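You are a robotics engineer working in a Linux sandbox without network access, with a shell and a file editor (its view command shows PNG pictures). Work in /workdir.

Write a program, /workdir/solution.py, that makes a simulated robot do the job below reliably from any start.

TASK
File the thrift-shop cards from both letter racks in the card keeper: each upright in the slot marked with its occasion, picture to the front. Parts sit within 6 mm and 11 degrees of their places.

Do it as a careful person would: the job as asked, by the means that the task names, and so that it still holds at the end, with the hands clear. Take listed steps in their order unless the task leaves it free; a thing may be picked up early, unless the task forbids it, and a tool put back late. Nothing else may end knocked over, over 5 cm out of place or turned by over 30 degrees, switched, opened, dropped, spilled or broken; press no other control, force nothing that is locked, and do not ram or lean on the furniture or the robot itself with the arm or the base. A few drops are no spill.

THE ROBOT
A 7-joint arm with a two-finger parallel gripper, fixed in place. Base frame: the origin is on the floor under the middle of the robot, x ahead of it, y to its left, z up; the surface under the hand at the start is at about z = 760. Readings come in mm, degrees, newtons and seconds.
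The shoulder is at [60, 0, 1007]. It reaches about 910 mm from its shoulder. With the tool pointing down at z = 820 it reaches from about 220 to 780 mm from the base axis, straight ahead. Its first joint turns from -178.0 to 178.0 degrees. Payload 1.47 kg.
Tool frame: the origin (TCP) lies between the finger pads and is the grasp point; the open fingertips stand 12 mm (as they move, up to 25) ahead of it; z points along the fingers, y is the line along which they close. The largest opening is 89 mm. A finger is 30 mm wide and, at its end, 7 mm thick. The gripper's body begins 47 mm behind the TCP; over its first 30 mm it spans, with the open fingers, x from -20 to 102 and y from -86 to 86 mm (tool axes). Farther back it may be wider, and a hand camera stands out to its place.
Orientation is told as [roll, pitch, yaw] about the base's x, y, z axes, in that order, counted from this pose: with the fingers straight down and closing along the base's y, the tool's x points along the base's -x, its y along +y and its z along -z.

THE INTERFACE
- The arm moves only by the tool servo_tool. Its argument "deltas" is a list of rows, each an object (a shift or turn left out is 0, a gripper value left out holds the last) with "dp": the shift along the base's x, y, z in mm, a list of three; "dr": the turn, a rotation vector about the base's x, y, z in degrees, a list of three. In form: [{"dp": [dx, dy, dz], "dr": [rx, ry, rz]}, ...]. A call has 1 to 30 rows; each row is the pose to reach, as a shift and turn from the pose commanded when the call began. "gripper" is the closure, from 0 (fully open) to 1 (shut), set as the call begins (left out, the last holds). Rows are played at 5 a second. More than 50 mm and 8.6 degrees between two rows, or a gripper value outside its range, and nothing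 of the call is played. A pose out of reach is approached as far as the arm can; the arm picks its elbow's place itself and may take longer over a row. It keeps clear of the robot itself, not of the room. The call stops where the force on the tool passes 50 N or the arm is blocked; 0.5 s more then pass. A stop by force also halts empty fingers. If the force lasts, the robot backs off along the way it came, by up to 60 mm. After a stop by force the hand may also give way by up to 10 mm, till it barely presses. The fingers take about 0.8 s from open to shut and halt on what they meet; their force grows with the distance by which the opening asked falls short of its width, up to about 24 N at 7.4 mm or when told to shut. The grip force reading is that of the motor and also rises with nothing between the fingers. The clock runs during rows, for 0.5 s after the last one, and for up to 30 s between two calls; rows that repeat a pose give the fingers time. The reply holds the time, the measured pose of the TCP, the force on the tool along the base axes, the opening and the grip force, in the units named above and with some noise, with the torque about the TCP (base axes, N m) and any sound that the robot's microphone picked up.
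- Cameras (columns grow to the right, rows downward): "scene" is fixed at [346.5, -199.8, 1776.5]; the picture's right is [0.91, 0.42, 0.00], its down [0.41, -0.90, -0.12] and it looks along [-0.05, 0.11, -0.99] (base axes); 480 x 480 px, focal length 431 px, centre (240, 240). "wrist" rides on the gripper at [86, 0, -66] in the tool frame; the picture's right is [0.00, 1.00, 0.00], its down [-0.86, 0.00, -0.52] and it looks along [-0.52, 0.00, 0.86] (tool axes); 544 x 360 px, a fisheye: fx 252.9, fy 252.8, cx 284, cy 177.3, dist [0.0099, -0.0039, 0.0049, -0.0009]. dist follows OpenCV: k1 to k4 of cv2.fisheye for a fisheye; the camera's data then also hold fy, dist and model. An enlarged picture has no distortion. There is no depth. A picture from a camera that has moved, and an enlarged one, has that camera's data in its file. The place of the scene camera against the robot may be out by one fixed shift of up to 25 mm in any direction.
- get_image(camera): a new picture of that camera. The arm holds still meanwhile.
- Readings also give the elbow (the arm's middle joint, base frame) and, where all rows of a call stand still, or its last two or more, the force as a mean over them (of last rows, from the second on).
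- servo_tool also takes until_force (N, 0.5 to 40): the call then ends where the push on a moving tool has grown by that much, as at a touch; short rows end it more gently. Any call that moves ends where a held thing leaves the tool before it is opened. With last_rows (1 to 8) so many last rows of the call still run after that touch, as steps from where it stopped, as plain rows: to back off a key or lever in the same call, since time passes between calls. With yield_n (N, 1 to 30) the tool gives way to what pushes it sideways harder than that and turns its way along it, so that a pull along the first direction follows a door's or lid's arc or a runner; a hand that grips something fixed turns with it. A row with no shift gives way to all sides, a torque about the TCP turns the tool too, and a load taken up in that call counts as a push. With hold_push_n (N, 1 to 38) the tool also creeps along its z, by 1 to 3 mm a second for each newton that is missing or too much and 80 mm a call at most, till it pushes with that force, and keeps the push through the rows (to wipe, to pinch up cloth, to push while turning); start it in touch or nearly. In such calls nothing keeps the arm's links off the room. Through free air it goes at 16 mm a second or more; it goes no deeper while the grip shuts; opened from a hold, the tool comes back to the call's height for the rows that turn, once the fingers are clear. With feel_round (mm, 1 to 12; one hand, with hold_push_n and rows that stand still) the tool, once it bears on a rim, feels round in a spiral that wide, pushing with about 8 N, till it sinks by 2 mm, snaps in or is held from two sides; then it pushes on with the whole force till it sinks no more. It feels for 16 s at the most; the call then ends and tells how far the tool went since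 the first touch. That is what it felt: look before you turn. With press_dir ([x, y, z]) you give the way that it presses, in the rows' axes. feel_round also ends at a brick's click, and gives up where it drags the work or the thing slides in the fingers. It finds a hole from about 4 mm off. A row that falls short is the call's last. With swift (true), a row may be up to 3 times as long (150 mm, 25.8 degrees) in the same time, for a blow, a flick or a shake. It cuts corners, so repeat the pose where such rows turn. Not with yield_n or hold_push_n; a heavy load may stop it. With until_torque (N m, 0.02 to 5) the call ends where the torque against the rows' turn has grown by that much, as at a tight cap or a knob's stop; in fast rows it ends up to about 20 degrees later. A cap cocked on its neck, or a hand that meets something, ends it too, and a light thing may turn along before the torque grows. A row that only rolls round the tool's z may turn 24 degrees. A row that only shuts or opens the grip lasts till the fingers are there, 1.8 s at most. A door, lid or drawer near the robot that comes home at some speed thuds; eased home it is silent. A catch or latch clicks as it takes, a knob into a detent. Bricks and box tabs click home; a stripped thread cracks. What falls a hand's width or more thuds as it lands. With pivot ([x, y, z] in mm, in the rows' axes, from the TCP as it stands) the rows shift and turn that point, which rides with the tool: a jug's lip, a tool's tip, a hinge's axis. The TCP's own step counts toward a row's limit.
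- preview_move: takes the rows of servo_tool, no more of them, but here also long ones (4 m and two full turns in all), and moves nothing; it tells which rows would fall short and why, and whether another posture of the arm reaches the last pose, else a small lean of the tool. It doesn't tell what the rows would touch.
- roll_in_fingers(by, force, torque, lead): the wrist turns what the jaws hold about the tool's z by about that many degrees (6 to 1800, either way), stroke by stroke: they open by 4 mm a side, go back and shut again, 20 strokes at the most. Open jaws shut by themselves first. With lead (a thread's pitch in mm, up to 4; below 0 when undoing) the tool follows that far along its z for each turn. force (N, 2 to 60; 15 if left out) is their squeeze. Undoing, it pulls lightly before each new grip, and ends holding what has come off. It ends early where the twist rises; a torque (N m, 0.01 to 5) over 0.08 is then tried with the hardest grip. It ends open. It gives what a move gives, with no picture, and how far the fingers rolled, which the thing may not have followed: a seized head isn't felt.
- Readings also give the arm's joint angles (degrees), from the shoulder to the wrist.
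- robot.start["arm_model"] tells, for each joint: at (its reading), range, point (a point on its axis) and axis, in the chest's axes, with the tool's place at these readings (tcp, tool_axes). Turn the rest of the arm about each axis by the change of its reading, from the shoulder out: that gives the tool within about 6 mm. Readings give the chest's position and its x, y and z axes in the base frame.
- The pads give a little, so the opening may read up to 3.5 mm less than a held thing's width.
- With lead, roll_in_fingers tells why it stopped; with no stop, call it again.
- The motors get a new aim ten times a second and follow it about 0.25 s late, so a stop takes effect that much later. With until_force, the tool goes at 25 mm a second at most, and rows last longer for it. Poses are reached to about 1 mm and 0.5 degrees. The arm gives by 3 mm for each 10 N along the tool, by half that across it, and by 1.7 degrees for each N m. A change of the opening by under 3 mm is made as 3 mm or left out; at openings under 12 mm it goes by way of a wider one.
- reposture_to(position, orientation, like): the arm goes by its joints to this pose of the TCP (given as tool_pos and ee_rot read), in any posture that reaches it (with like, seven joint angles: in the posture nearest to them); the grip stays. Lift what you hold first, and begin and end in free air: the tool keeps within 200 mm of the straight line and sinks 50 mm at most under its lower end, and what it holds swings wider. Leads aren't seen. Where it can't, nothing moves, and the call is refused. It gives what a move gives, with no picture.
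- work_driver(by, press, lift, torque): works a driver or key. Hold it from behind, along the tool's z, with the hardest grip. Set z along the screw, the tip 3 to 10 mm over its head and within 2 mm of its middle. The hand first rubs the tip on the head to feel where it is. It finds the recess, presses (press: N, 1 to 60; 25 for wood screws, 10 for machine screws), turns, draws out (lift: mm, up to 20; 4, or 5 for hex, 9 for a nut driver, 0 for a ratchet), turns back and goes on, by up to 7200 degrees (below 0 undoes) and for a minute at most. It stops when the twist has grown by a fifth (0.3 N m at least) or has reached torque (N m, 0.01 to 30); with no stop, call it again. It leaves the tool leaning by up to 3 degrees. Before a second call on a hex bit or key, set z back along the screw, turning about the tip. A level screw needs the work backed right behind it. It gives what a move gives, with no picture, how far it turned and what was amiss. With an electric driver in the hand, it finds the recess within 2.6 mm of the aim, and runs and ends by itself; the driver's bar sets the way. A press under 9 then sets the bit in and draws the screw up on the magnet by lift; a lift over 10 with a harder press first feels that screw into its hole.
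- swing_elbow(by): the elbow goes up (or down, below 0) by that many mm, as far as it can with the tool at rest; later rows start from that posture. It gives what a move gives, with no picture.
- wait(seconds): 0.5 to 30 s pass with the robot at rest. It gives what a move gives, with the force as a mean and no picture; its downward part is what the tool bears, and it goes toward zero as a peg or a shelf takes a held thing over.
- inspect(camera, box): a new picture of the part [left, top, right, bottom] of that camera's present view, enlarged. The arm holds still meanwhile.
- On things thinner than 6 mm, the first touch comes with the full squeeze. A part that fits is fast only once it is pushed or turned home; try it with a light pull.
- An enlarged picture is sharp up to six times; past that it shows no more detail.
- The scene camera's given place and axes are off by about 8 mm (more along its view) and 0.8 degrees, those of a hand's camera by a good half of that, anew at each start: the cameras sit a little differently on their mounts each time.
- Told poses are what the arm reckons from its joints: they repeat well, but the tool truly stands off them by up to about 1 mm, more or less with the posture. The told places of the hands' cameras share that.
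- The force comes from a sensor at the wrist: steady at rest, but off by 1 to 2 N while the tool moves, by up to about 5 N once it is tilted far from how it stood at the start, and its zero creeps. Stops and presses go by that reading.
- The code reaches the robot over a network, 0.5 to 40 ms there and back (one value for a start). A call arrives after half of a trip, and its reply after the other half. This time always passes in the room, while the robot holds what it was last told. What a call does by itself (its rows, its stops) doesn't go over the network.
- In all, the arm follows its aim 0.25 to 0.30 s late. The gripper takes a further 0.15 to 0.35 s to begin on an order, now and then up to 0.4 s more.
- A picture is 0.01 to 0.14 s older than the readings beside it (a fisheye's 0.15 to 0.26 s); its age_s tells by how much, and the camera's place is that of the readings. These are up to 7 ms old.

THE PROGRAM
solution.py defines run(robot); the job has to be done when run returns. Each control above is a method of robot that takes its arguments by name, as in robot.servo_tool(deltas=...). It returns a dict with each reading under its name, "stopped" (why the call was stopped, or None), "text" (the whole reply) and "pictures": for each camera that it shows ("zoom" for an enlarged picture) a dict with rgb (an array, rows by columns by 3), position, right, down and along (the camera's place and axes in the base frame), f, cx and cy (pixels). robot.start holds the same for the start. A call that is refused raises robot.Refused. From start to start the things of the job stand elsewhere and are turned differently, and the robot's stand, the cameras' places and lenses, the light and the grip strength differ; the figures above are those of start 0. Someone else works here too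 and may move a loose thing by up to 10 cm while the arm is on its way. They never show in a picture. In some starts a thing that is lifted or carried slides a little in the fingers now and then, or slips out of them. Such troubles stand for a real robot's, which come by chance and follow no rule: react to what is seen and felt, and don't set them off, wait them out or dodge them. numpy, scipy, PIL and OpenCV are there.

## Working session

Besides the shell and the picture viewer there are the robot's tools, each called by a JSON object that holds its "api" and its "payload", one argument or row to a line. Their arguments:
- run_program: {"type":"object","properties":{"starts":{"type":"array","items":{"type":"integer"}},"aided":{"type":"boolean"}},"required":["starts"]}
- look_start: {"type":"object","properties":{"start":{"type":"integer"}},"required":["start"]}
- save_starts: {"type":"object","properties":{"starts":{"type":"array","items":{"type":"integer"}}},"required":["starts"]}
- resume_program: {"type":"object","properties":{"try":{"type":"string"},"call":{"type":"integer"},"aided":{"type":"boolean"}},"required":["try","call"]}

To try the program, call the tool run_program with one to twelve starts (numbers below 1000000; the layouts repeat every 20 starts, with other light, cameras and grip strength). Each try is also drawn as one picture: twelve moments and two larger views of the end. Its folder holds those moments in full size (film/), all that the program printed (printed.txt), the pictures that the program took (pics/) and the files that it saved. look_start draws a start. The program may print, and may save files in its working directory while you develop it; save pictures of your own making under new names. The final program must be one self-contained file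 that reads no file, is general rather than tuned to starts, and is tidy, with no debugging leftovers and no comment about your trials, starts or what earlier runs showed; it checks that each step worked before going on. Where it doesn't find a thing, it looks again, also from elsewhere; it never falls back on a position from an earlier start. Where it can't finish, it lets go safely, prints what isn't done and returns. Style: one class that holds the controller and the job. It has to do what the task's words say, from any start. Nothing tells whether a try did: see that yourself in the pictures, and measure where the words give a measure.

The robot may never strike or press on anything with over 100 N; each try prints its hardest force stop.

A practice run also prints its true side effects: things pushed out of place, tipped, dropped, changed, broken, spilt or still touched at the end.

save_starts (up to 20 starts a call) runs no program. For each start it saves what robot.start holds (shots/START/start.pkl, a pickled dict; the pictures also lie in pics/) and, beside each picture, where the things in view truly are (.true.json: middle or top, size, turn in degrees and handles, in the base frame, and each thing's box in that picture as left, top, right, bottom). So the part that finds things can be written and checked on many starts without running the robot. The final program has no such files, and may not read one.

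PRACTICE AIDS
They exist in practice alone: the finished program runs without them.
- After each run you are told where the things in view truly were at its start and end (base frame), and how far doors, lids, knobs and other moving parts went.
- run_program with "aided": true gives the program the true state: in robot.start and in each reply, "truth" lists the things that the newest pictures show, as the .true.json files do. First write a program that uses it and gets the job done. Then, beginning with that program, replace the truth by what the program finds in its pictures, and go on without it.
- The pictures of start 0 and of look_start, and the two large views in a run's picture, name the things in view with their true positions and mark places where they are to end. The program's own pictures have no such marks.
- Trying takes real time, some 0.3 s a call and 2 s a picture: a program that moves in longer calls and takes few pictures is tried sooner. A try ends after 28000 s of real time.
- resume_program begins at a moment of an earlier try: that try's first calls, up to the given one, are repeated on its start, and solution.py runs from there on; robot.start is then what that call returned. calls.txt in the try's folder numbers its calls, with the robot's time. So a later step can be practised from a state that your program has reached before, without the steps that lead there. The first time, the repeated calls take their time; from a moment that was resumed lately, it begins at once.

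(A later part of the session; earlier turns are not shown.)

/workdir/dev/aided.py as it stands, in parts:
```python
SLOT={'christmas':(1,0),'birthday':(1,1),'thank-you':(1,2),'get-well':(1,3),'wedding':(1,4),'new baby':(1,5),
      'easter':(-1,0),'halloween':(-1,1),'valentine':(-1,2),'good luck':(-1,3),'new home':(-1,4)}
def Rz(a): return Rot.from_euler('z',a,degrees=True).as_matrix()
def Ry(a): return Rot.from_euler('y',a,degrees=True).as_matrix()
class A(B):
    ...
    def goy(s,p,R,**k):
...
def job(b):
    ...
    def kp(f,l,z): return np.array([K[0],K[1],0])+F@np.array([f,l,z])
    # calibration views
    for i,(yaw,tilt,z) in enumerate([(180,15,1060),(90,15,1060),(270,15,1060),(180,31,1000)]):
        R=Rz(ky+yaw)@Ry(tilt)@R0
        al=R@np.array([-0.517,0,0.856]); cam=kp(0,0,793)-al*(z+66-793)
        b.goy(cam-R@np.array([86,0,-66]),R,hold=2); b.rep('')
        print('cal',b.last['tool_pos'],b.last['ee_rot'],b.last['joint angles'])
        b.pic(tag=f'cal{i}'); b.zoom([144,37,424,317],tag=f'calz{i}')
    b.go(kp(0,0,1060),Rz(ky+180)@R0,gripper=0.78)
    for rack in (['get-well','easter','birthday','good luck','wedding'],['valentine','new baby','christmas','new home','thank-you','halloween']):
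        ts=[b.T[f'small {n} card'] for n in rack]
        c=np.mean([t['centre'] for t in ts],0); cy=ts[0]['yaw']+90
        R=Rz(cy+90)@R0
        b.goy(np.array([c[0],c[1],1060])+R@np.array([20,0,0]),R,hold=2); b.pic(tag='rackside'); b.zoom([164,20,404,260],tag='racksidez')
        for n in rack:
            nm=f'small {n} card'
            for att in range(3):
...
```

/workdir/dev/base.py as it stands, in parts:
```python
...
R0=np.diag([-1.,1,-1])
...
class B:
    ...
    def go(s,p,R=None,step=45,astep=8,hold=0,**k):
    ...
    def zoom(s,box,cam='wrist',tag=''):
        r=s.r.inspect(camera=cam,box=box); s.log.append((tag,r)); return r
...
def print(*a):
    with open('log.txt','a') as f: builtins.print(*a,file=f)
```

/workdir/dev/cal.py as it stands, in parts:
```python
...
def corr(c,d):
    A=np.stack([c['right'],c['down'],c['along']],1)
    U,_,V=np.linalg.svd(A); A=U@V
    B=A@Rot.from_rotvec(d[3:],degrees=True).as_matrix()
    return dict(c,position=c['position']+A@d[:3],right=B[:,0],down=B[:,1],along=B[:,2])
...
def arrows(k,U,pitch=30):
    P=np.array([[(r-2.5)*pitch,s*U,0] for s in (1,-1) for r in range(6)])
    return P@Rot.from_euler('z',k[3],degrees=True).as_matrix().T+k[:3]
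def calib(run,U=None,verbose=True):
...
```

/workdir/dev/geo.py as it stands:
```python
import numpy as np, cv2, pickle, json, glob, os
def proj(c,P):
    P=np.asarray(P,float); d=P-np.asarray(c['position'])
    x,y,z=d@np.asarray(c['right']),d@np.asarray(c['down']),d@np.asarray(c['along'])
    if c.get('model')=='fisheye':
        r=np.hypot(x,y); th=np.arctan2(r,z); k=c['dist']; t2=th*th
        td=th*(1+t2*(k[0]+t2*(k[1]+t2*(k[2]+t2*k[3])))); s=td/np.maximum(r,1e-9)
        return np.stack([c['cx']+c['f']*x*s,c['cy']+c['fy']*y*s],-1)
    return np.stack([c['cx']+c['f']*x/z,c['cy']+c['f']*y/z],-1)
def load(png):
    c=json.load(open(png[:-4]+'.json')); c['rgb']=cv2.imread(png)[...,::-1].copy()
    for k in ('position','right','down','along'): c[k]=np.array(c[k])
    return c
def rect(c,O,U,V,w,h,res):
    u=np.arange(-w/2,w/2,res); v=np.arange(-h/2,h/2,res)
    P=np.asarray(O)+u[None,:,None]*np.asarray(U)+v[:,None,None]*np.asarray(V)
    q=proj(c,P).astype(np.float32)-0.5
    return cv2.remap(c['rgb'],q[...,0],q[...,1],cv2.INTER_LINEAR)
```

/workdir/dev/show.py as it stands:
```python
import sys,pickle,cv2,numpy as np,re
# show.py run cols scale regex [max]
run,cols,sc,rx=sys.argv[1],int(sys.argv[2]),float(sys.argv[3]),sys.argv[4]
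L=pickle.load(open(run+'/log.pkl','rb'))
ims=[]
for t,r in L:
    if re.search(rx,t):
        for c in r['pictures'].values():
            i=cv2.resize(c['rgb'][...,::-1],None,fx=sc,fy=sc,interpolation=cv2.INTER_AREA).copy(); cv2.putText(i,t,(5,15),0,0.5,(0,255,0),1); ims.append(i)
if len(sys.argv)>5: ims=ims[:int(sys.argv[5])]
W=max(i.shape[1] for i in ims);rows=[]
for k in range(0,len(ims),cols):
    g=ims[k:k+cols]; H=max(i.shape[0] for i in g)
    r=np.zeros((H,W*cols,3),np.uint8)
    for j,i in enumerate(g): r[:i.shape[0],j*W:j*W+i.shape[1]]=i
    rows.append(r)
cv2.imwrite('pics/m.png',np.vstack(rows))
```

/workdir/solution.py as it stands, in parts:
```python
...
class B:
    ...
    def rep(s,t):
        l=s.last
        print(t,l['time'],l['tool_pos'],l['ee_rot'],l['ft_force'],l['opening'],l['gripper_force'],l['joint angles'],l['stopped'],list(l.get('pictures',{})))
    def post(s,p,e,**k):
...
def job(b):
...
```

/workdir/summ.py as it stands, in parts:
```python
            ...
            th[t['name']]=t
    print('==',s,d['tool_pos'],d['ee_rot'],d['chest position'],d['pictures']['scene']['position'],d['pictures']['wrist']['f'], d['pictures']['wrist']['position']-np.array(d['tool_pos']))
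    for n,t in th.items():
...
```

View /workdir/pics/m.png

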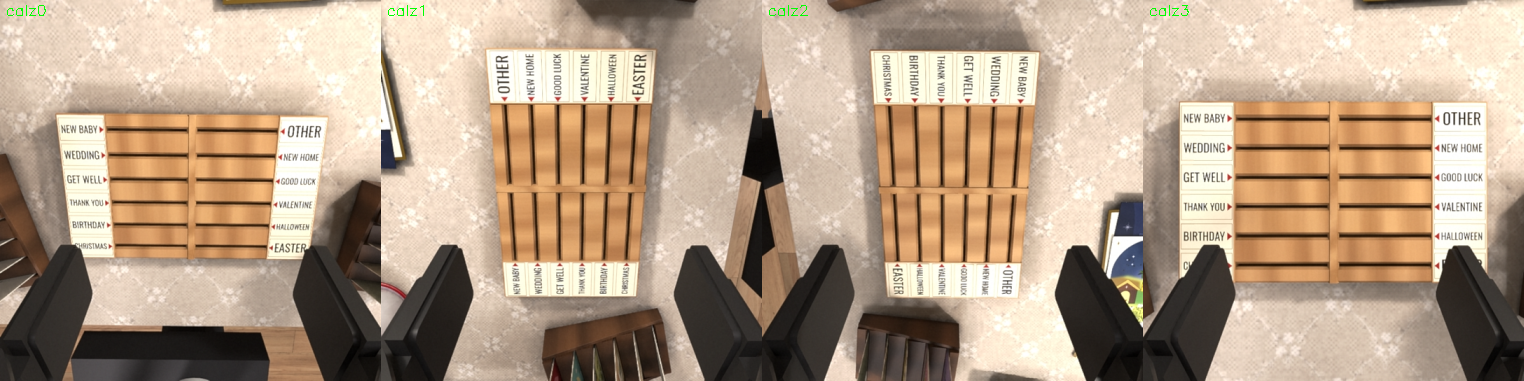

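```bash
cd /workdir; python3 - <<'E'
s=open('dev/aided.py').read()
s=s[:s.index('    b.go(kp(0,0,1060),Rz(ky+180)@R0,gripper=0.78)')]
s+='''
    b.go(kp(0,0,1000),Rz(ky+180)@R0,hold=2)
    for g in (0.78,0.9,1.0):
        b.go(kp(0,0,1000),gripper=g,hold=5); print('open',g,b.last['opening']); b.zoom([184,160,384,360],tag=f'fingers{g}')
    b.go(kp(0,0,1060),gripper=0.8)
    for i,n in enumerate(['wedding','good luck','birthday','easter','get-well']):
        nm=f'small {n} card'; t=b.T[nm]
        cy=t['yaw']+90; C=Rz(cy)@Ry(6); up=C[:,2]
        top=np.array(t['centre'])+63.5*up; foot=top-127*up
        R=C@Rz(90)@R0
        b.goy([top[0],top[1],1040],R,gripper=0.8)
        b.go(top+up*70-C[:,0]*45,R,hold=2); b.zoom([144,20,424,300],tag='look '+n)
        t=b.T[nm]; top=np.array(t['centre'])+63.5*up; foot=top-127*up
        b.go(top+up*45,R)
        d=[0,-4,-8,-8,-8][i]
        r=b.go(top+up*d,R,hold=1,until_force=5); print(n,'down',r['ft_force'],r['stopped'])
        r=b.go(top+up*d,R,gripper=1,hold=5); print('closed',r['ft_force'],r['moment'],r['opening'])
        piv=foot+up*[0,10,20,10,10][i]
        for a in ((4,2,0,-2,-4,-6,-8) if i<3 else (0,)):
            C=Rz(cy)@Ry(a); R=C@Rz(90)@R0; g=piv+C[:,2]*(127+d-[0,10,20,10,10][i])
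            r=b.go(g,R,hold=3); 
            if a in(0,-4,-8): b.zoom([164,20,404,260],tag=f'pivot {n} {a}')
            print('  a',a,r['ft_force'],r['moment'],b.T['short letter rack']['centre'],b.T['short letter rack']['tilt'],b.T[nm]['tilt'],b.T[nm]['foot_top_z'])
        r=b.go(g+C[:,2]*45,R,step=8); print('lift',r['ft_force'],r['stopped'])
        q=g+C[:,2]*45; q[2]=1050; b.go(q,R)
        side,row=SLOT[n]; R=Rz(ky+90)@R0
        S=lambda z,f=0: kp(-75+30*row+f,52.5*side,z)
        b.go(S(1050),R); b.go(S(935),R,hold=2); b.zoom([214,90,354,290],tag='held '+n)
        r=b.go(S(880),R,step=2.5,until_force=3); print('ins',r['tool_pos'],r['ft_force'])
        z=r['tool_pos'][2]+1
        for f in (0.5,1,1.5,2,2.5,3)[:[6,6,4,3,2][i]]:
            r=b.go(S(z,f),R,hold=3); print('  push',f,r['tool_pos'],r['ft_force'],r['moment'])
        b.go(S(z,f),R,gripper=0.88,hold=5); b.go(S(z+60,f),R,step=15,hold=2)
        b.zoom([164,20,404,260],tag='filed '+n)
        t=b.T[nm]; print('   filed',np.round(F.T@(np.array(t['centre'])-S(0)),1),t['yaw'],t['tilt'],t['foot_top_z'],b.T['card keeper']['centre'])
        b.go(S(1040),R)
    t=b.T['short letter rack']; c=np.array(t['centre']); R=Rz(t['yaw']+180)@R0
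    b.go([c[0],c[1],1000],R,gripper=0); b.go([c[0],c[1],860],R,hold=2); b.zoom([144,0,424,280],tag='empty')
'''
open('dev/exp1.py','w').write(s)
E
cat dev/base.py dev/exp1.py > solution.py
```

```text
(no output)
```

{"api": "run_program", "payload": {
  "starts": [0],
  "aided": true
}}

```text
start 0: the program ran to its end; ended at 202 s after 160 calls; force stops 1, the hardest at 50 N; side effects: haul good luck is still touched; haul birthday is still touched; picture: runs/006_start0/film.png
truly, at the start (base frame, mm): small halloween card middle [396.0, 145.0, 829.0], turned -98.0 degrees; small thank-you card middle [426.0, 141.0, 835.0], turned -98.0 degrees; small new home card middle [456.0, 137.0, 841.0], turned -98.0 degrees; small christmas card middle [485.0, 132.0, 847.0], turned -98.0 degrees; small new baby card middle [515.0, 128.0, 853.0], turned -98.0 degrees; small valentine card middle [545.0, 124.0, 859.0], turned -98.0 degrees; small wedding card middle [367.0, -406.0, 829.0], turned -81.0 degrees; small good luck card middle [397.0, -401.0, 835.0], turned -81.0 degrees; small birthday card middle [427.0, -397.0, 841.0], turned -81.0 degrees; small easter card middle [456.0, -392.0, 847.0], turned -81.0 degrees; small get-well card middle [486.0, -388.0, 853.0], turned -81.0 degrees; short letter rack middle [421.0, -397.0, 786.0], turned -81.0 degrees; card keeper middle [480.0, -140.0, 776.0], turned -90.0 degrees
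truly, at the end (base frame, mm): small halloween card middle [396.0, 145.0, 829.0], turned -98.0 degrees; small thank-you card middle [426.0, 141.0, 835.0], turned -98.0 degrees; small new home card middle [456.0, 137.0, 841.0], turned -98.0 degrees; small christmas card middle [485.0, 132.0, 847.0], turned -98.0 degrees; small new baby card middle [515.0, 128.0, 853.0], turned -98.0 degrees; small valentine card middle [545.0, 124.0, 859.0], turned -98.0 degrees; small wedding card middle [443.0, -193.0, 862.0], turned -90.0 degrees; small good luck card middle [474.0, -193.0, 867.0], turned -90.0 degrees; small birthday card middle [491.0, -193.0, 874.0], turned -90.0 degrees; small easter card middle [560.0, -195.0, 886.0], turned -90.0 degrees; small get-well card middle [561.0, -193.0, 886.0], turned -90.0 degrees; short letter rack middle [497.0, -193.0, 819.0], turned -90.0 degrees; card keeper middle [480.0, -140.0, 776.0], turned -90.0 degrees; front leaf of the bethlehem card middle [762.0, -289.0, 772.0], turned to -0.0 degrees (shut 0.0, open 180.0); bethlehem card middle [762.0, -289.0, 771.0], turned 1.0 degrees; front leaf of the gold-bordered star card middle [785.0, -232.0, 768.0], turned to -0.0 degrees (shut 0.0, open 180.0)
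truly, parts that move: front leaf of the bethlehem card turns from 0 (shut) to 180 (open) degrees: -0 at the start, -0 to -0 on the way, -0 at the end; front leaf of the gold-bordered star card turns from 0 (shut) to 180 (open) degrees: -0 at the start, -0 to -0 on the way, -0 at the end; journal cover turns from 0 (shut) to 192 (open) degrees: -0 at the start, -0 to -0 on the way, -0 at the end; front leaf of the navy silent night card turns from 0 (shut) to 180 (open) degrees: -0 at the start, -0 to -0 on the way, -0 at the end
```

```bash
cd /workdir; cat runs/006_start0/log.txt | tail -n +5; python3 dev/show.py runs/006_start0 4 0.9 'fingers|look wed|look bir|held (wed|bir)|empty'
```

```text
open 0.78 19.2
open 0.9 8.3
open 1.0 0.0
wedding down [0.4, 0.0, 0.2] None
closed [0.2, 0.0, 0.2] [-0.02, 0.11, -0.02] 0.6
  a 4 [0.5, 0.0, 0.8] [0.05, 0.01, -0.02] [421.0, -397.0, 786.0] 0 6 [766.0, 892.0]
  a 2 [0.2, -0.1, 1.0] [0.02, 0.01, 0.01] [421.0, -397.0, 786.0] 0 6 [766.0, 892.0]
  a 0 [0.2, -0.1, 2.3] [-0.07, -0.02, -0.01] [421.0, -397.0, 786.0] 0 0 [766.0, 893.0]
  a -2 [0.3, 0.5, 3.0] [-0.05, -0.05, -0.05] [421.0, -397.0, 786.0] 0 0 [766.0, 893.0]
  a -4 [1.8, 0.6, 3.0] [0.06, -0.19, -0.05] [421.0, -397.0, 786.0] 0 5 [766.0, 893.0]
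  a -6 [2.7, 0.3, 2.2] [0.0, -0.18, -0.02] [421.0, -397.0, 786.0] 0 5 [766.0, 893.0]
  a -8 [2.3, 0.2, 2.6] [0.05, -0.03, -0.03] [417.0, -398.0, 786.0] 0 8 [766.0, 892.0]
lift [0.0, 0.0, -4.0] None
ins [524.6, -88.5, 935.4] [0.3, -0.1, -1.9]
  push 0.5 [525.9, -87.0, 936.6] [-0.2, -0.2, -1.8] [-0.01, 0.22, 0.0]
  push 1 [526.1, -87.8, 937.2] [0.0, 0.7, -1.9] [0.01, 0.21, 0.03]
  push 1.5 [526.6, -87.7, 936.9] [-0.6, -0.4, 0.0] [-0.05, 0.22, 0.0]
  push 2 [526.9, -87.6, 935.9] [-0.4, -0.2, 0.6] [-0.06, 0.12, -0.02]
  push 2.5 [527.4, -87.5, 936.3] [-0.1, -0.1, 0.1] [-0.03, 0.12, -0.01]
  push 3 [527.7, -87.1, 936.5] [-0.3, -0.1, 0.3] [-0.05, 0.15, -0.01]
   filed [3.40e+01 5.00e-01 8.72e+02] -90.0 27 [815.0, 929.0] [480.0, -140.0, 776.0]
good luck down [-1.1, -0.3, 0.0] stopped in row 2: the force on the tool changed by as much as was asked; the commanded pose now lies on the row's line, as far along as the tool got
closed [-0.9, 0.4, 6.2] [-0.04, 0.35, -0.04] 4.8
  a 4 [0.7, 0.4, 12.6] [0.05, 0.39, 0.01] [594.0, -88.0, 812.0] 21 27 [810.0, 924.0]
  a 2 [1.4, 1.6, 18.4] [0.0, 0.38, -0.01] [594.0, -88.0, 812.0] 21 27 [810.0, 924.0]
  a 0 [0.7, 2.6, 24.4] [-0.06, 0.43, -0.05] [615.0, -88.0, 812.0] 9 15 [803.0, 926.0]
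  a -2 [0.8, 3.2, 29.0] [0.04, 0.39, -0.07] [615.0, -88.0, 812.0] 9 15 [803.0, 926.0]
  a -4 [-0.1, 3.2, 35.2] [-0.18, 0.4, 0.11] [614.0, -88.0, 815.0] 5 12 [803.0, 929.0]
  a -6 [-0.8, 3.5, 40.4] [-0.03, 0.41, 0.09] [614.0, -88.0, 815.0] 5 12 [803.0, 929.0]
  a -8 [-4.0, 3.6, 43.9] [-0.05, 0.52, -0.01] [612.0, -88.0, 818.0] 1 7 [804.0, 931.0]
lift [0.1, 0.1, -3.9] None
ins [493.7, -192.1, 929.8] [-0.6, 0.3, -0.5]
  push 0.5 [495.9, -192.5, 931.0] [-1.4, -0.3, 0.1] [-0.01, 0.17, 0.0]
  push 1 [495.8, -192.5, 931.0] [-1.3, -0.1, 0.1] [-0.02, 0.17, 0.0]
  push 1.5 [496.9, -193.0, 931.0] [-1.3, 0.2, 0.1] [0.01, 0.13, 0.01]
  push 2 [496.9, -193.0, 931.0] [-1.2, 0.2, 0.1] [0.01, 0.14, 0.02]
  push 2.5 [497.5, -192.7, 930.9] [-1.4, -0.3, 0.3] [-0.04, 0.19, -0.01]
  push 3 [498.2, -191.9, 930.7] [-1.1, -0.2, 0.1] [-0.03, 0.11, -0.02]
   filed [ 32.   -1.5 868. ] -90.0 2 [804.0, 932.0] [480.0, -140.0, 776.0]
birthday down [-0.3, 0.2, 2.1] stopped in row 1: the force on the tool changed by as much as was asked; the commanded pose now lies on the row's line, as far along as the tool got
closed [6.6, -0.1, 12.9] [0.07, 0.14, -0.03] 30.4
  a 4 [5.8, 0.1, 18.7] [0.11, -0.16, -0.02] [555.0, -194.0, 819.0] 1 9 [810.0, 937.0]
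  a 2 [6.6, -0.1, 21.5] [-0.02, -0.34, -0.04] [555.0, -194.0, 819.0] 1 9 [810.0, 937.0]
  a 0 [7.6, -0.4, 22.7] [0.0, -0.43, -0.05] [536.0, -195.0, 818.0] 1 9 [810.0, 936.0]
  a -2 [5.5, 1.1, 23.0] [-0.09, -0.51, -0.06] [536.0, -195.0, 818.0] 1 9 [810.0, 936.0]
  a -4 [7.6, 0.3, 20.0] [-0.03, -0.36, -0.02] [531.0, -195.0, 818.0] 1 10 [810.0, 936.0]
  a -6 [7.7, 0.2, 17.1] [-0.03, -0.22, -0.03] [531.0, -195.0, 818.0] 1 10 [810.0, 936.0]
  a -8 [5.5, -0.1, 13.9] [-0.02, -0.06, 0.03] [521.0, -195.0, 818.0] 1 10 [810.0, 936.0]
lift [0.0, 0.2, 0.0] stopped in row 6: the held thing left the tool; the commanded pose is now the measured one
ins [435.2, -87.5, 879.9] [0.2, 0.1, 0.3]
  push 0.5 [435.1, -87.2, 880.8] [-0.1, 0.2, 0.2] [-0.03, -0.02, 0.01]
  push 1 [436.3, -87.9, 880.7] [-0.2, -0.2, -0.1] [0.01, -0.04, 0.01]
  push 1.5 [435.8, -87.1, 880.7] [-0.1, -0.1, 0.0] [0.01, -0.02, 0.01]
  push 2 [437.3, -87.1, 880.8] [0.1, -0.1, 0.0] [0.02, 0.0, 0.0]
   filed [  65.  -105.5  873. ] -90.0 9 [810.0, 937.0] [480.0, -140.0, 776.0]
easter down [0.0, 0.0, 0.0] None
closed [0.1, 0.0, 0.0] [0.0, 0.01, 0.01] 33.6
  a 0 [0.1, 0.2, 0.1] [-0.03, 0.0, 0.01] [508.0, -193.0, 819.0] 1 27 [834.0, 948.0]
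lift [-0.1, 0.1, -0.1] None
ins [405.6, -192.8, 924.6] [-0.1, -0.1, 0.7]
  push 0.5 [404.9, -192.7, 925.9] [0.0, 0.0, 0.0] [0.0, -0.02, 0.0]
  push 1 [405.6, -192.2, 925.9] [0.1, 0.2, 0.2] [-0.03, 0.0, 0.01]
  push 1.5 [406.8, -193.2, 925.7] [0.3, 0.0, 0.7] [-0.03, 0.0, -0.01]
   filed [125.   -1.5 886. ] -90.0 38 [835.0, 937.0] [480.0, -140.0, 776.0]
get-well down [0.2, 0.0, 0.2] stopped in row 2: the force on the tool changed by as much as was asked; the commanded pose now lies on the row's line, as far along as the tool got
closed [0.3, 0.7, 9.1] [0.0, 0.02, 0.0] 39.7
  a 0 [0.0, 0.3, 10.0] [-0.06, -0.05, -0.01] [508.0, -193.0, 818.0] 1 1 [822.0, 950.0]
lift [0.0, 0.2, 0.0] None
ins [495.1, -86.9, 880.3] [0.1, 0.0, 0.2]
  push 0.5 [495.5, -87.9, 881.4] [-0.1, 0.0, 0.1] [0.01, -0.03, 0.01]
  push 1 [496.2, -87.3, 881.3] [0.0, 0.2, 0.0] [-0.03, 0.0, 0.0]
   filed [  63.  -105.5  886. ] -90.0 1 [822.0, 950.0] [480.0, -140.0, 776.0]
```

View /workdir/pics/m.png

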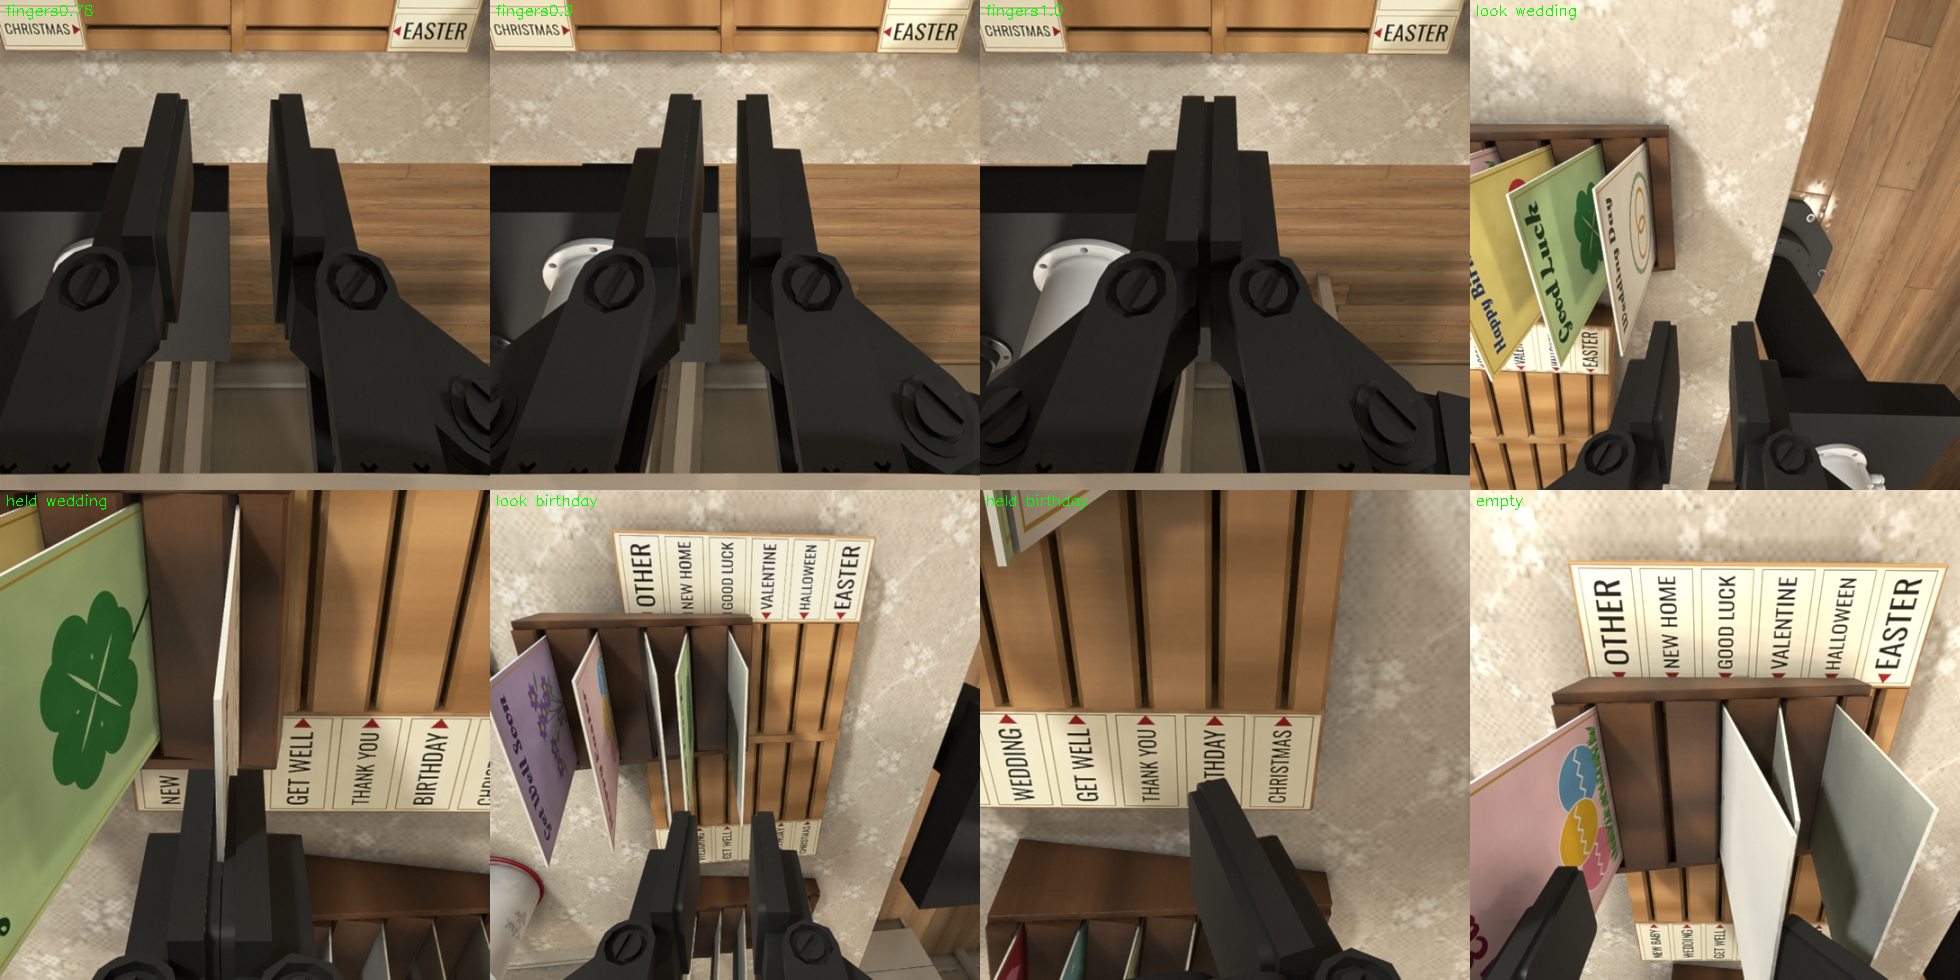

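```bash
cd /workdir
python3 - <<'E'
import sys; sys.path.insert(0,'dev')
from cal import *
x=calib('runs/006_start0',U=106.3)
L=pickle.load(open('runs/006_start0/log.pkl','rb'))
c=[r['pictures']['zoom'] for t,r in L if t=='fingers1.0'][0]
print(c['f'],c['cx'],c['cy'])
al=np.array([-0.517,0,0.856]);dn=np.array([-0.856,0,-0.517]);rt=np.array([0,1.,0])
t=corr(dict(c,position=np.array([86.9,0.3,-67.]),right=rt,down=dn,along=al),x[:6])
def at(px,py,X):
    d=t['right']*(px-t['cx'])/t['f']+t['down']*(py-t['cy'])/t['f']+t['along']
    return t['position']+d*(X-t['position'][0])/d[0]
for n,(a,b) in dict(tipL=(1183,97),tipR=(1236,97),shL=(1148,151),shR=(1267,151),padtopL=(1165,240),padtopR=(1243,240),knL=(1100,275),knR=(1308,275)).items():
    print(n,at((a-980)/.9,b/.9,15))
# in-hand crops
ims=[]
for run in sorted(glob.glob('runs/005*')):
    L=pickle.load(open(run+'/log.pkl','rb'))
    H=[r['pictures']['zoom']['rgb'] for t,r in L if t.startswith('held')]
    for i in (0,4,7): ims.append(H[i][170:520,230:290])
cv2.imwrite('pics/m.png',cv2.resize(np.hstack(ims),None,fx=1.35,fy=2,interpolation=cv2.INTER_CUBIC)[...,::-1])
E
```

```text
runs/006_start0 [12, 6, 10, 12] d [ 2.58  1.44  3.03 -0.09  0.46 -0.31] k [-0.22 -0.58  1.76 -0.03] [104.  30.] rms 1.77
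530.3 271.8 42.4
tipL [15.   -5.81 22.45]
tipR [15.    6.48 22.53]
shL [ 15.   -11.6    5.04]
shR [15.   12.3   5.16]
padtopL [ 15.    -6.11 -15.23]
padtopR [ 15.     6.71 -15.2 ]
knL [ 15.   -15.43 -21.35]
knR [ 15.    16.49 -21.3 ]
```

View /workdir/pics/m.png

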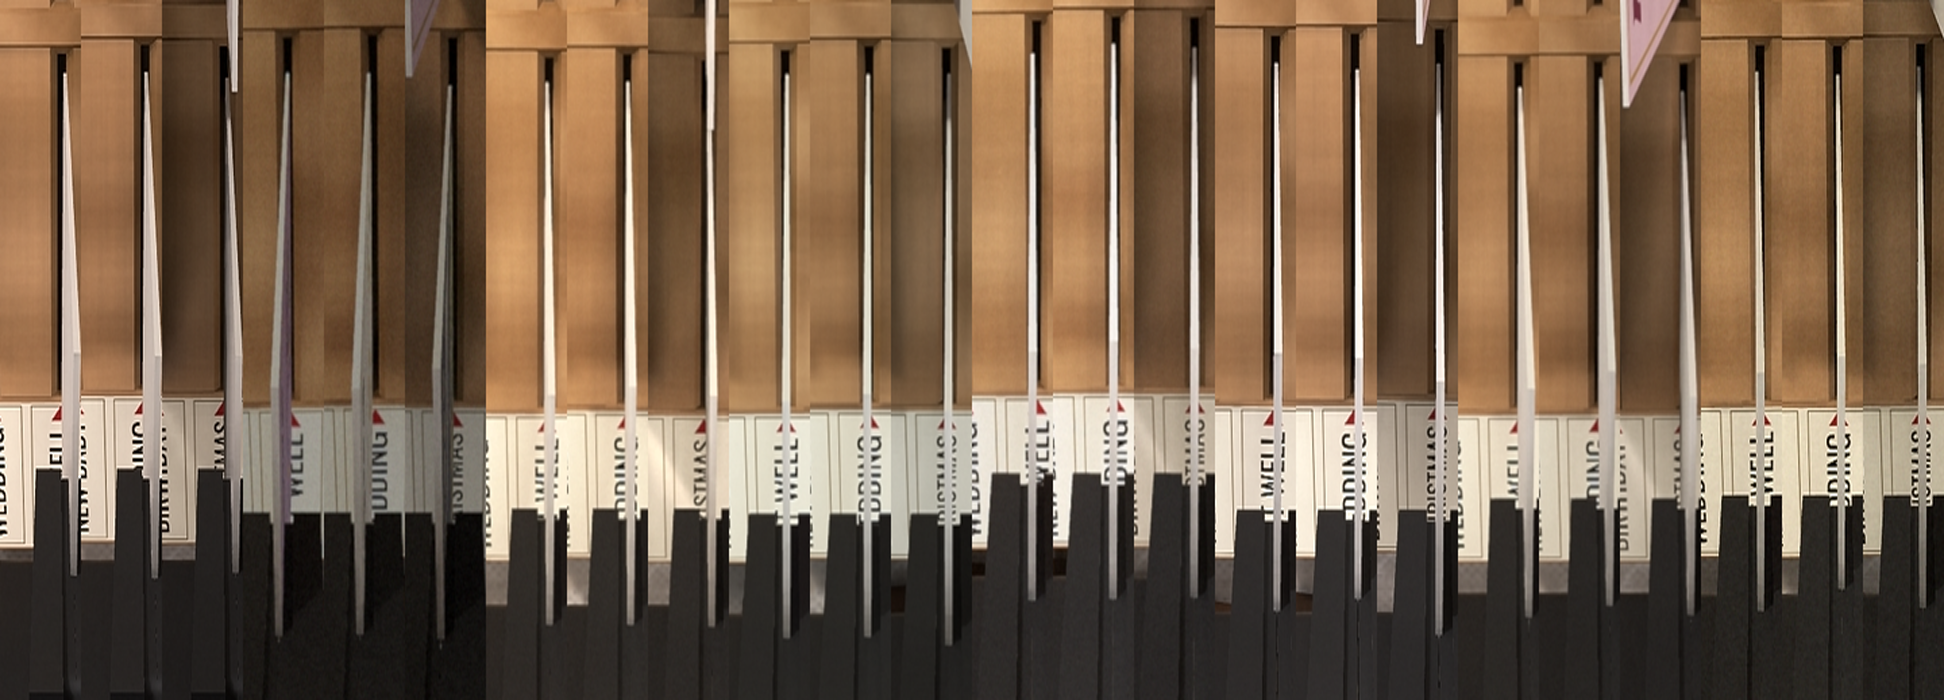

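```bash
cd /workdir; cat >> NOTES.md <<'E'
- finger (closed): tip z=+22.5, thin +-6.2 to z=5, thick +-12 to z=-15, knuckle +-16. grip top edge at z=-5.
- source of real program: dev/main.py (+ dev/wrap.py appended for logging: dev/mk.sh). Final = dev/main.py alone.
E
cat > dev/main.py <<'E'
"""Files the greeting cards from the letter racks in the card keeper.

The wrist camera is first calibrated on the red arrows of the keeper's labels.
Cards are found by their white edges and named by their faces. Each is pinched
at the top, drawn straight out of its rack and lowered into its slot.

Poses are 4 x 4 matrices in mm. The axes of a card, a slot or the keeper point
to the back, to the left and up; a card's origin is the middle of its foot.
"""
import cv2
import numpy as np
from scipy.optimize import least_squares, linear_sum_assignment
from scipy.spatial.transform import Rotation

CARD_WIDTH, CARD_HEIGHT = 89.0, 127.0
RACK_TOPS = 132.0 + 6.0 * np.arange(6)   # top edges of racked cards, over the table
RACK_DEPTH = 22.0                        # how deep a card stands in a rack's slot

TABLE_Z = 760.0
KEEPER_HEIGHT = 33.5                     # the labels over the table
KEEPER_DEPTH = 25.5                      # the labels over a slot's floor
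SLOTS = np.array([[30.0 * row - 75, 52.5 * side, -KEEPER_DEPTH] for side in (1, -1) for row in range(6)])
ARROWS = np.array([[back, np.sign(left) * 106.3, 0] for back, left, _ in SLOTS])
OUTLINE = np.array([[back, left, 0] for back in (-93, 93) for left in (-158, 158)], float)

FULL_OPENING, PICK_OPENING, RELEASE_OPENING = 89.0, 18.0, 13.0
FINGER_SIDE, FINGER_TIP = 15.0, 22.5     # tool x of a finger's side, tool z of its end
GRIP_DEPTH = 5.0                         # the TCP under a card's top edge
GRIPS = ((0, 0), (22, 0), (22, 8), (22, 15), (25, 20))   # mm off the middle, degrees of slant
DRAW = 40.0                              # the straight pull that frees a card
REACH = 632.0                            # shoulder to wrist, with a margin
TOOL_DOWN = np.diag([-1.0, 1.0, -1.0])

#TABLES#


class CardFiler:
    """The robot's controller and the job."""

    def __init__(self, robot):
        self.robot = robot
        self.reading = robot.start
        self.aim = self.tool()
        self.shoulder = np.add(robot.start["chest position"], robot.start["arm_model"]["point"][1])
        self.lens = robot.start["pictures"]["wrist"]
        self.mount = np.linalg.inv(self.tool()) @ self.told_pose(self.lens)
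        self.mount_error = np.eye(4)
        self.keeper = None
        self.slot_of = {}
        self.filed = set()

    # ---------------------------------------------------------------- geometry

    @staticmethod
    def pose(position=(0, 0, 0), turn=(0, 0, 0)):
        """A pose from a position and a rotation vector in degrees."""
        matrix = np.eye(4)
        matrix[:3, :3] = Rotation.from_rotvec(turn, degrees=True).as_matrix()
        matrix[:3, 3] = position
        return matrix

    @staticmethod
    def apply(pose, points):
        return np.asarray(points, float) @ pose[:3, :3].T + pose[:3, 3]

    @staticmethod
    def heading(pose):
        return np.degrees(np.arctan2(pose[1, 0], pose[0, 0]))

    def raised(self, pose, by):
        return self.pose((0, 0, by)) @ pose

    def turned(self, pose, pivot, turn):
        return self.pose(pivot, turn) @ self.pose(-np.asarray(pivot)) @ pose

    def bearing(self, pose):
        """The direction from the shoulder to a pose, in degrees."""
        x, y, _ = pose[:3, 3] - self.shoulder
        return np.degrees(np.arctan2(y, x))

    def stretch(self, tool):
        """How far the wrist is from the shoulder at this pose of the tool."""
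        flange = self.apply(tool, (0, 0, -247)) - self.shoulder
        along = flange @ tool[:3, 2]
        return np.hypot(along, np.sqrt(max(flange @ flange - along ** 2, 0)) - 76)

    def within_reach(self, tool, pivot):
        """The pose, leant toward the robot about the pivot as far as the reach needs."""
        x, y, _ = pivot - self.shoulder
        axis = np.array([y, -x, 0]) / np.hypot(x, y)
        for lean in range(60):
            leant = self.turned(tool, pivot, axis * lean)
            if self.stretch(leant) <= REACH:
                break
        return leant

    def grip_pose(self, side, offset=0, slant=0):
        """The tool in a card's axes, with the camera on its left (1) or right (-1)."""
        upright = self.pose((0, side * offset, CARD_HEIGHT - GRIP_DEPTH), (-side * slant, 0, 0))
        upright[:3, :3] = upright[:3, :3] @ [[0, side, 0], [side, 0, 0], [0, 0, -1]]
        return upright

    def table_z(self):
        return self.keeper[2, 3] - KEEPER_HEIGHT

    # ------------------------------------------------------------------ motion

    def tool(self):
        matrix = self.pose(self.reading["tool_pos"])
        matrix[:3, :3] = Rotation.from_euler("xyz", self.reading["ee_rot"], degrees=True).as_matrix() @ TOOL_DOWN
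        return matrix

    def path(self, target, step):
        """Poses from the present aim to the target, turning the way the last joint allows."""
        start = self.aim
        spin = (self.heading(target) - self.heading(start) + 180) % 360 - 180
        swing = (self.bearing(target) - self.bearing(start) + 180) % 360 - 180
        joint = self.reading["joint angles"][6] + swing - spin
        if abs(joint) > 180:
            spin += 360 * np.sign(joint)
        rest = start[:3, :3].T @ self.pose(turn=(0, 0, -spin))[:3, :3] @ target[:3, :3]
        rest = Rotation.from_matrix(rest).as_rotvec(degrees=True)
        shift = target[:3, 3] - start[:3, 3]
        count = int(np.ceil(max(np.linalg.norm(shift) / step, (abs(spin) + np.linalg.norm(rest)) / 8, 1)))
        poses = []
        for share in np.arange(1, count + 1) / count:
            pose = self.pose(turn=(0, 0, spin * share)) @ start @ self.pose(turn=rest * share)
            pose[:3, 3] = start[:3, 3] + shift * share
            poses.append(pose)
        return poses

    def play(self, poses, **options):
        """Plays poses as rows; tells whether nothing stopped them."""
        for first in range(0, len(poses), 22):
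            chunk = poses[first:first + 22]
            rows = [{"dp": (pose[:3, 3] - self.aim[:3, 3]).tolist(),
                     "dr": Rotation.from_matrix(pose[:3, :3] @ self.aim[:3, :3].T).as_rotvec(degrees=True).tolist()}
                    for pose in chunk]
            self.reading = self.robot.servo_tool(deltas=rows, **options)
            if self.reading["stopped"] or np.linalg.norm(self.tool()[:3, 3] - chunk[-1][:3, 3]) > 6:
                self.aim = self.tool()
                return False
            self.aim = chunk[-1]
        return True

    def move(self, target, step=40, **options):
        """Goes straight to a pose and comes to rest; tells whether it got there."""
        return self.play(self.path(target, step) + [target] * 2, **options)

    def travel(self, target, **options):
        """Takes the empty hand to a pose, passing over the cards."""
        clear = TABLE_Z + RACK_TOPS[-1] + 60
        if self.aim[2, 3] < clear and np.linalg.norm(target[:2, 3] - self.aim[:2, 3]) > 15:
            above = self.raised(self.aim, clear - self.aim[2, 3])
            self.move(self.within_reach(above, self.apply(above, (0, 0, FINGER_TIP))))
            if target[2, 3] < clear:
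                above = self.raised(target, clear - target[2, 3])
                self.move(self.within_reach(above, self.apply(above, (0, 0, FINGER_TIP))), **options)
        return self.move(target, **options)

    def set_opening(self, opening):
        self.play([self.aim] * 4, gripper=1 - opening / FULL_OPENING)

    def holding(self):
        return 0.25 < self.reading["opening"] < 3

    # ----------------------------------------------------------------- pictures

    @staticmethod
    def told_pose(picture):
        matrix = np.eye(4)
        axes = np.stack([picture["right"], picture["down"], picture["along"]], 1)
        matrix[:3, :3] = Rotation.from_matrix(axes).as_matrix()
        matrix[:3, 3] = picture["position"]
        return matrix

    def view(self, picture, error):
        """A picture with its camera's pose and a map of how white it is."""
        rgb = np.asarray(picture["rgb"], np.float32)
        white = np.log(cv2.GaussianBlur(rgb, (0, 0), 0.6).min(2) + 10)
        told = self.told_pose(picture)
        return dict(picture, rgb=rgb, white=white, told=told, pose=told @ error)

    @staticmethod
    def project(view, points):
        local = (np.asarray(points, float) - view["pose"][:3, 3]) @ view["pose"][:3, :3]
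        x, y, z = np.moveaxis(local, -1, 0)
        if view.get("model") == "fisheye":
            radius = np.maximum(np.hypot(x, y), 1e-9)
            angle = np.arctan2(radius, z)
            scale = angle * np.polyval([*view["dist"][::-1], 1], angle ** 2) / radius
        else:
            scale = 1 / np.maximum(z, 1e-3)
        return np.stack([view["cx"] + view["f"] * x * scale, view["cy"] + view.get("fy", view["f"]) * y * scale], -1)

    @staticmethod
    def sample(image, pixels):
        """The image at rows of pixel places; its border lasts outward."""
        pixels = np.clip(pixels, -9, 9999).astype(np.float32) - 0.5
        return cv2.remap(image, pixels[..., 0], pixels[..., 1], cv2.INTER_LINEAR, borderMode=cv2.BORDER_REPLICATE)

    def flatten(self, view, frame, rows, columns, channel="rgb"):
        """The plane z = 0 of a frame as seen in a view: rows along its x, columns along its y."""
        grid = np.stack(np.broadcast_arrays(rows[:, None], columns[None, :], 0), -1)
        return self.sample(view[channel], self.project(view, self.apply(frame, grid)))

    def look(self, points, margin=12):
        """An enlarged wrist picture of these points."""
        pixels = self.project(dict(self.lens, pose=self.tool() @ self.mount @ self.mount_error), points)
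        size = np.array(self.lens["rgb"].shape[1::-1])
        low = np.clip(pixels.min(0) - margin, 0, size - 40)
        high = np.clip(pixels.max(0) + margin, low + 40, size)
        reply = self.robot.inspect(camera="wrist", box=[int(edge) for edge in (*low, *high)])
        return self.view(reply["pictures"]["zoom"], self.mount_error)

    def overlook(self, frame, yaw, height, tilt=0):
        """A tool pose from which the camera has a frame's origin in clear view."""
        tool = self.pose((0, 0, height), (0, 0, yaw))
        tool[:3, :3] = tool[:3, :3] @ TOOL_DOWN
        tool = tool @ self.pose((0.27 * (height + 66) - 86, 0, 0))
        tool = frame @ self.turned(tool, np.zeros(3), tool[:3, 1] * tilt)
        return self.within_reach(tool, frame[:3, 3])

    # ------------------------------------------------------------------- keeper

    def match_keeper(self, view, centre, headings, span, cell):
        """The best fit of a pale-ended, slotted wooden block: its score and pose."""
        back, left = np.meshgrid(np.arange(-90, 91, cell), np.arange(-156, 157, cell), indexing="ij")
        wood = (abs(left) < 103).astype(np.float32)
        slot = wood * np.exp(-(((back + 90) % 30 - 15) / 3.5) ** 2) * (abs(left) > 5)
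        light = (1 - 0.3 * wood - 0.4 * slot).astype(np.float32)
        axis = np.arange(-span, span + 1, cell, dtype=float)
        best = (-1, None)
        for heading in headings:
            frame = self.pose(centre, (0, 0, heading))
            flat = self.flatten(view, frame, axis, axis)
            total = flat.sum(2) + 30
            score = (cv2.matchTemplate(total, light, cv2.TM_CCOEFF_NORMED)
                     + cv2.matchTemplate((flat[..., 0] - flat[..., 2]) / total, wood, cv2.TM_CCOEFF_NORMED)) / 2
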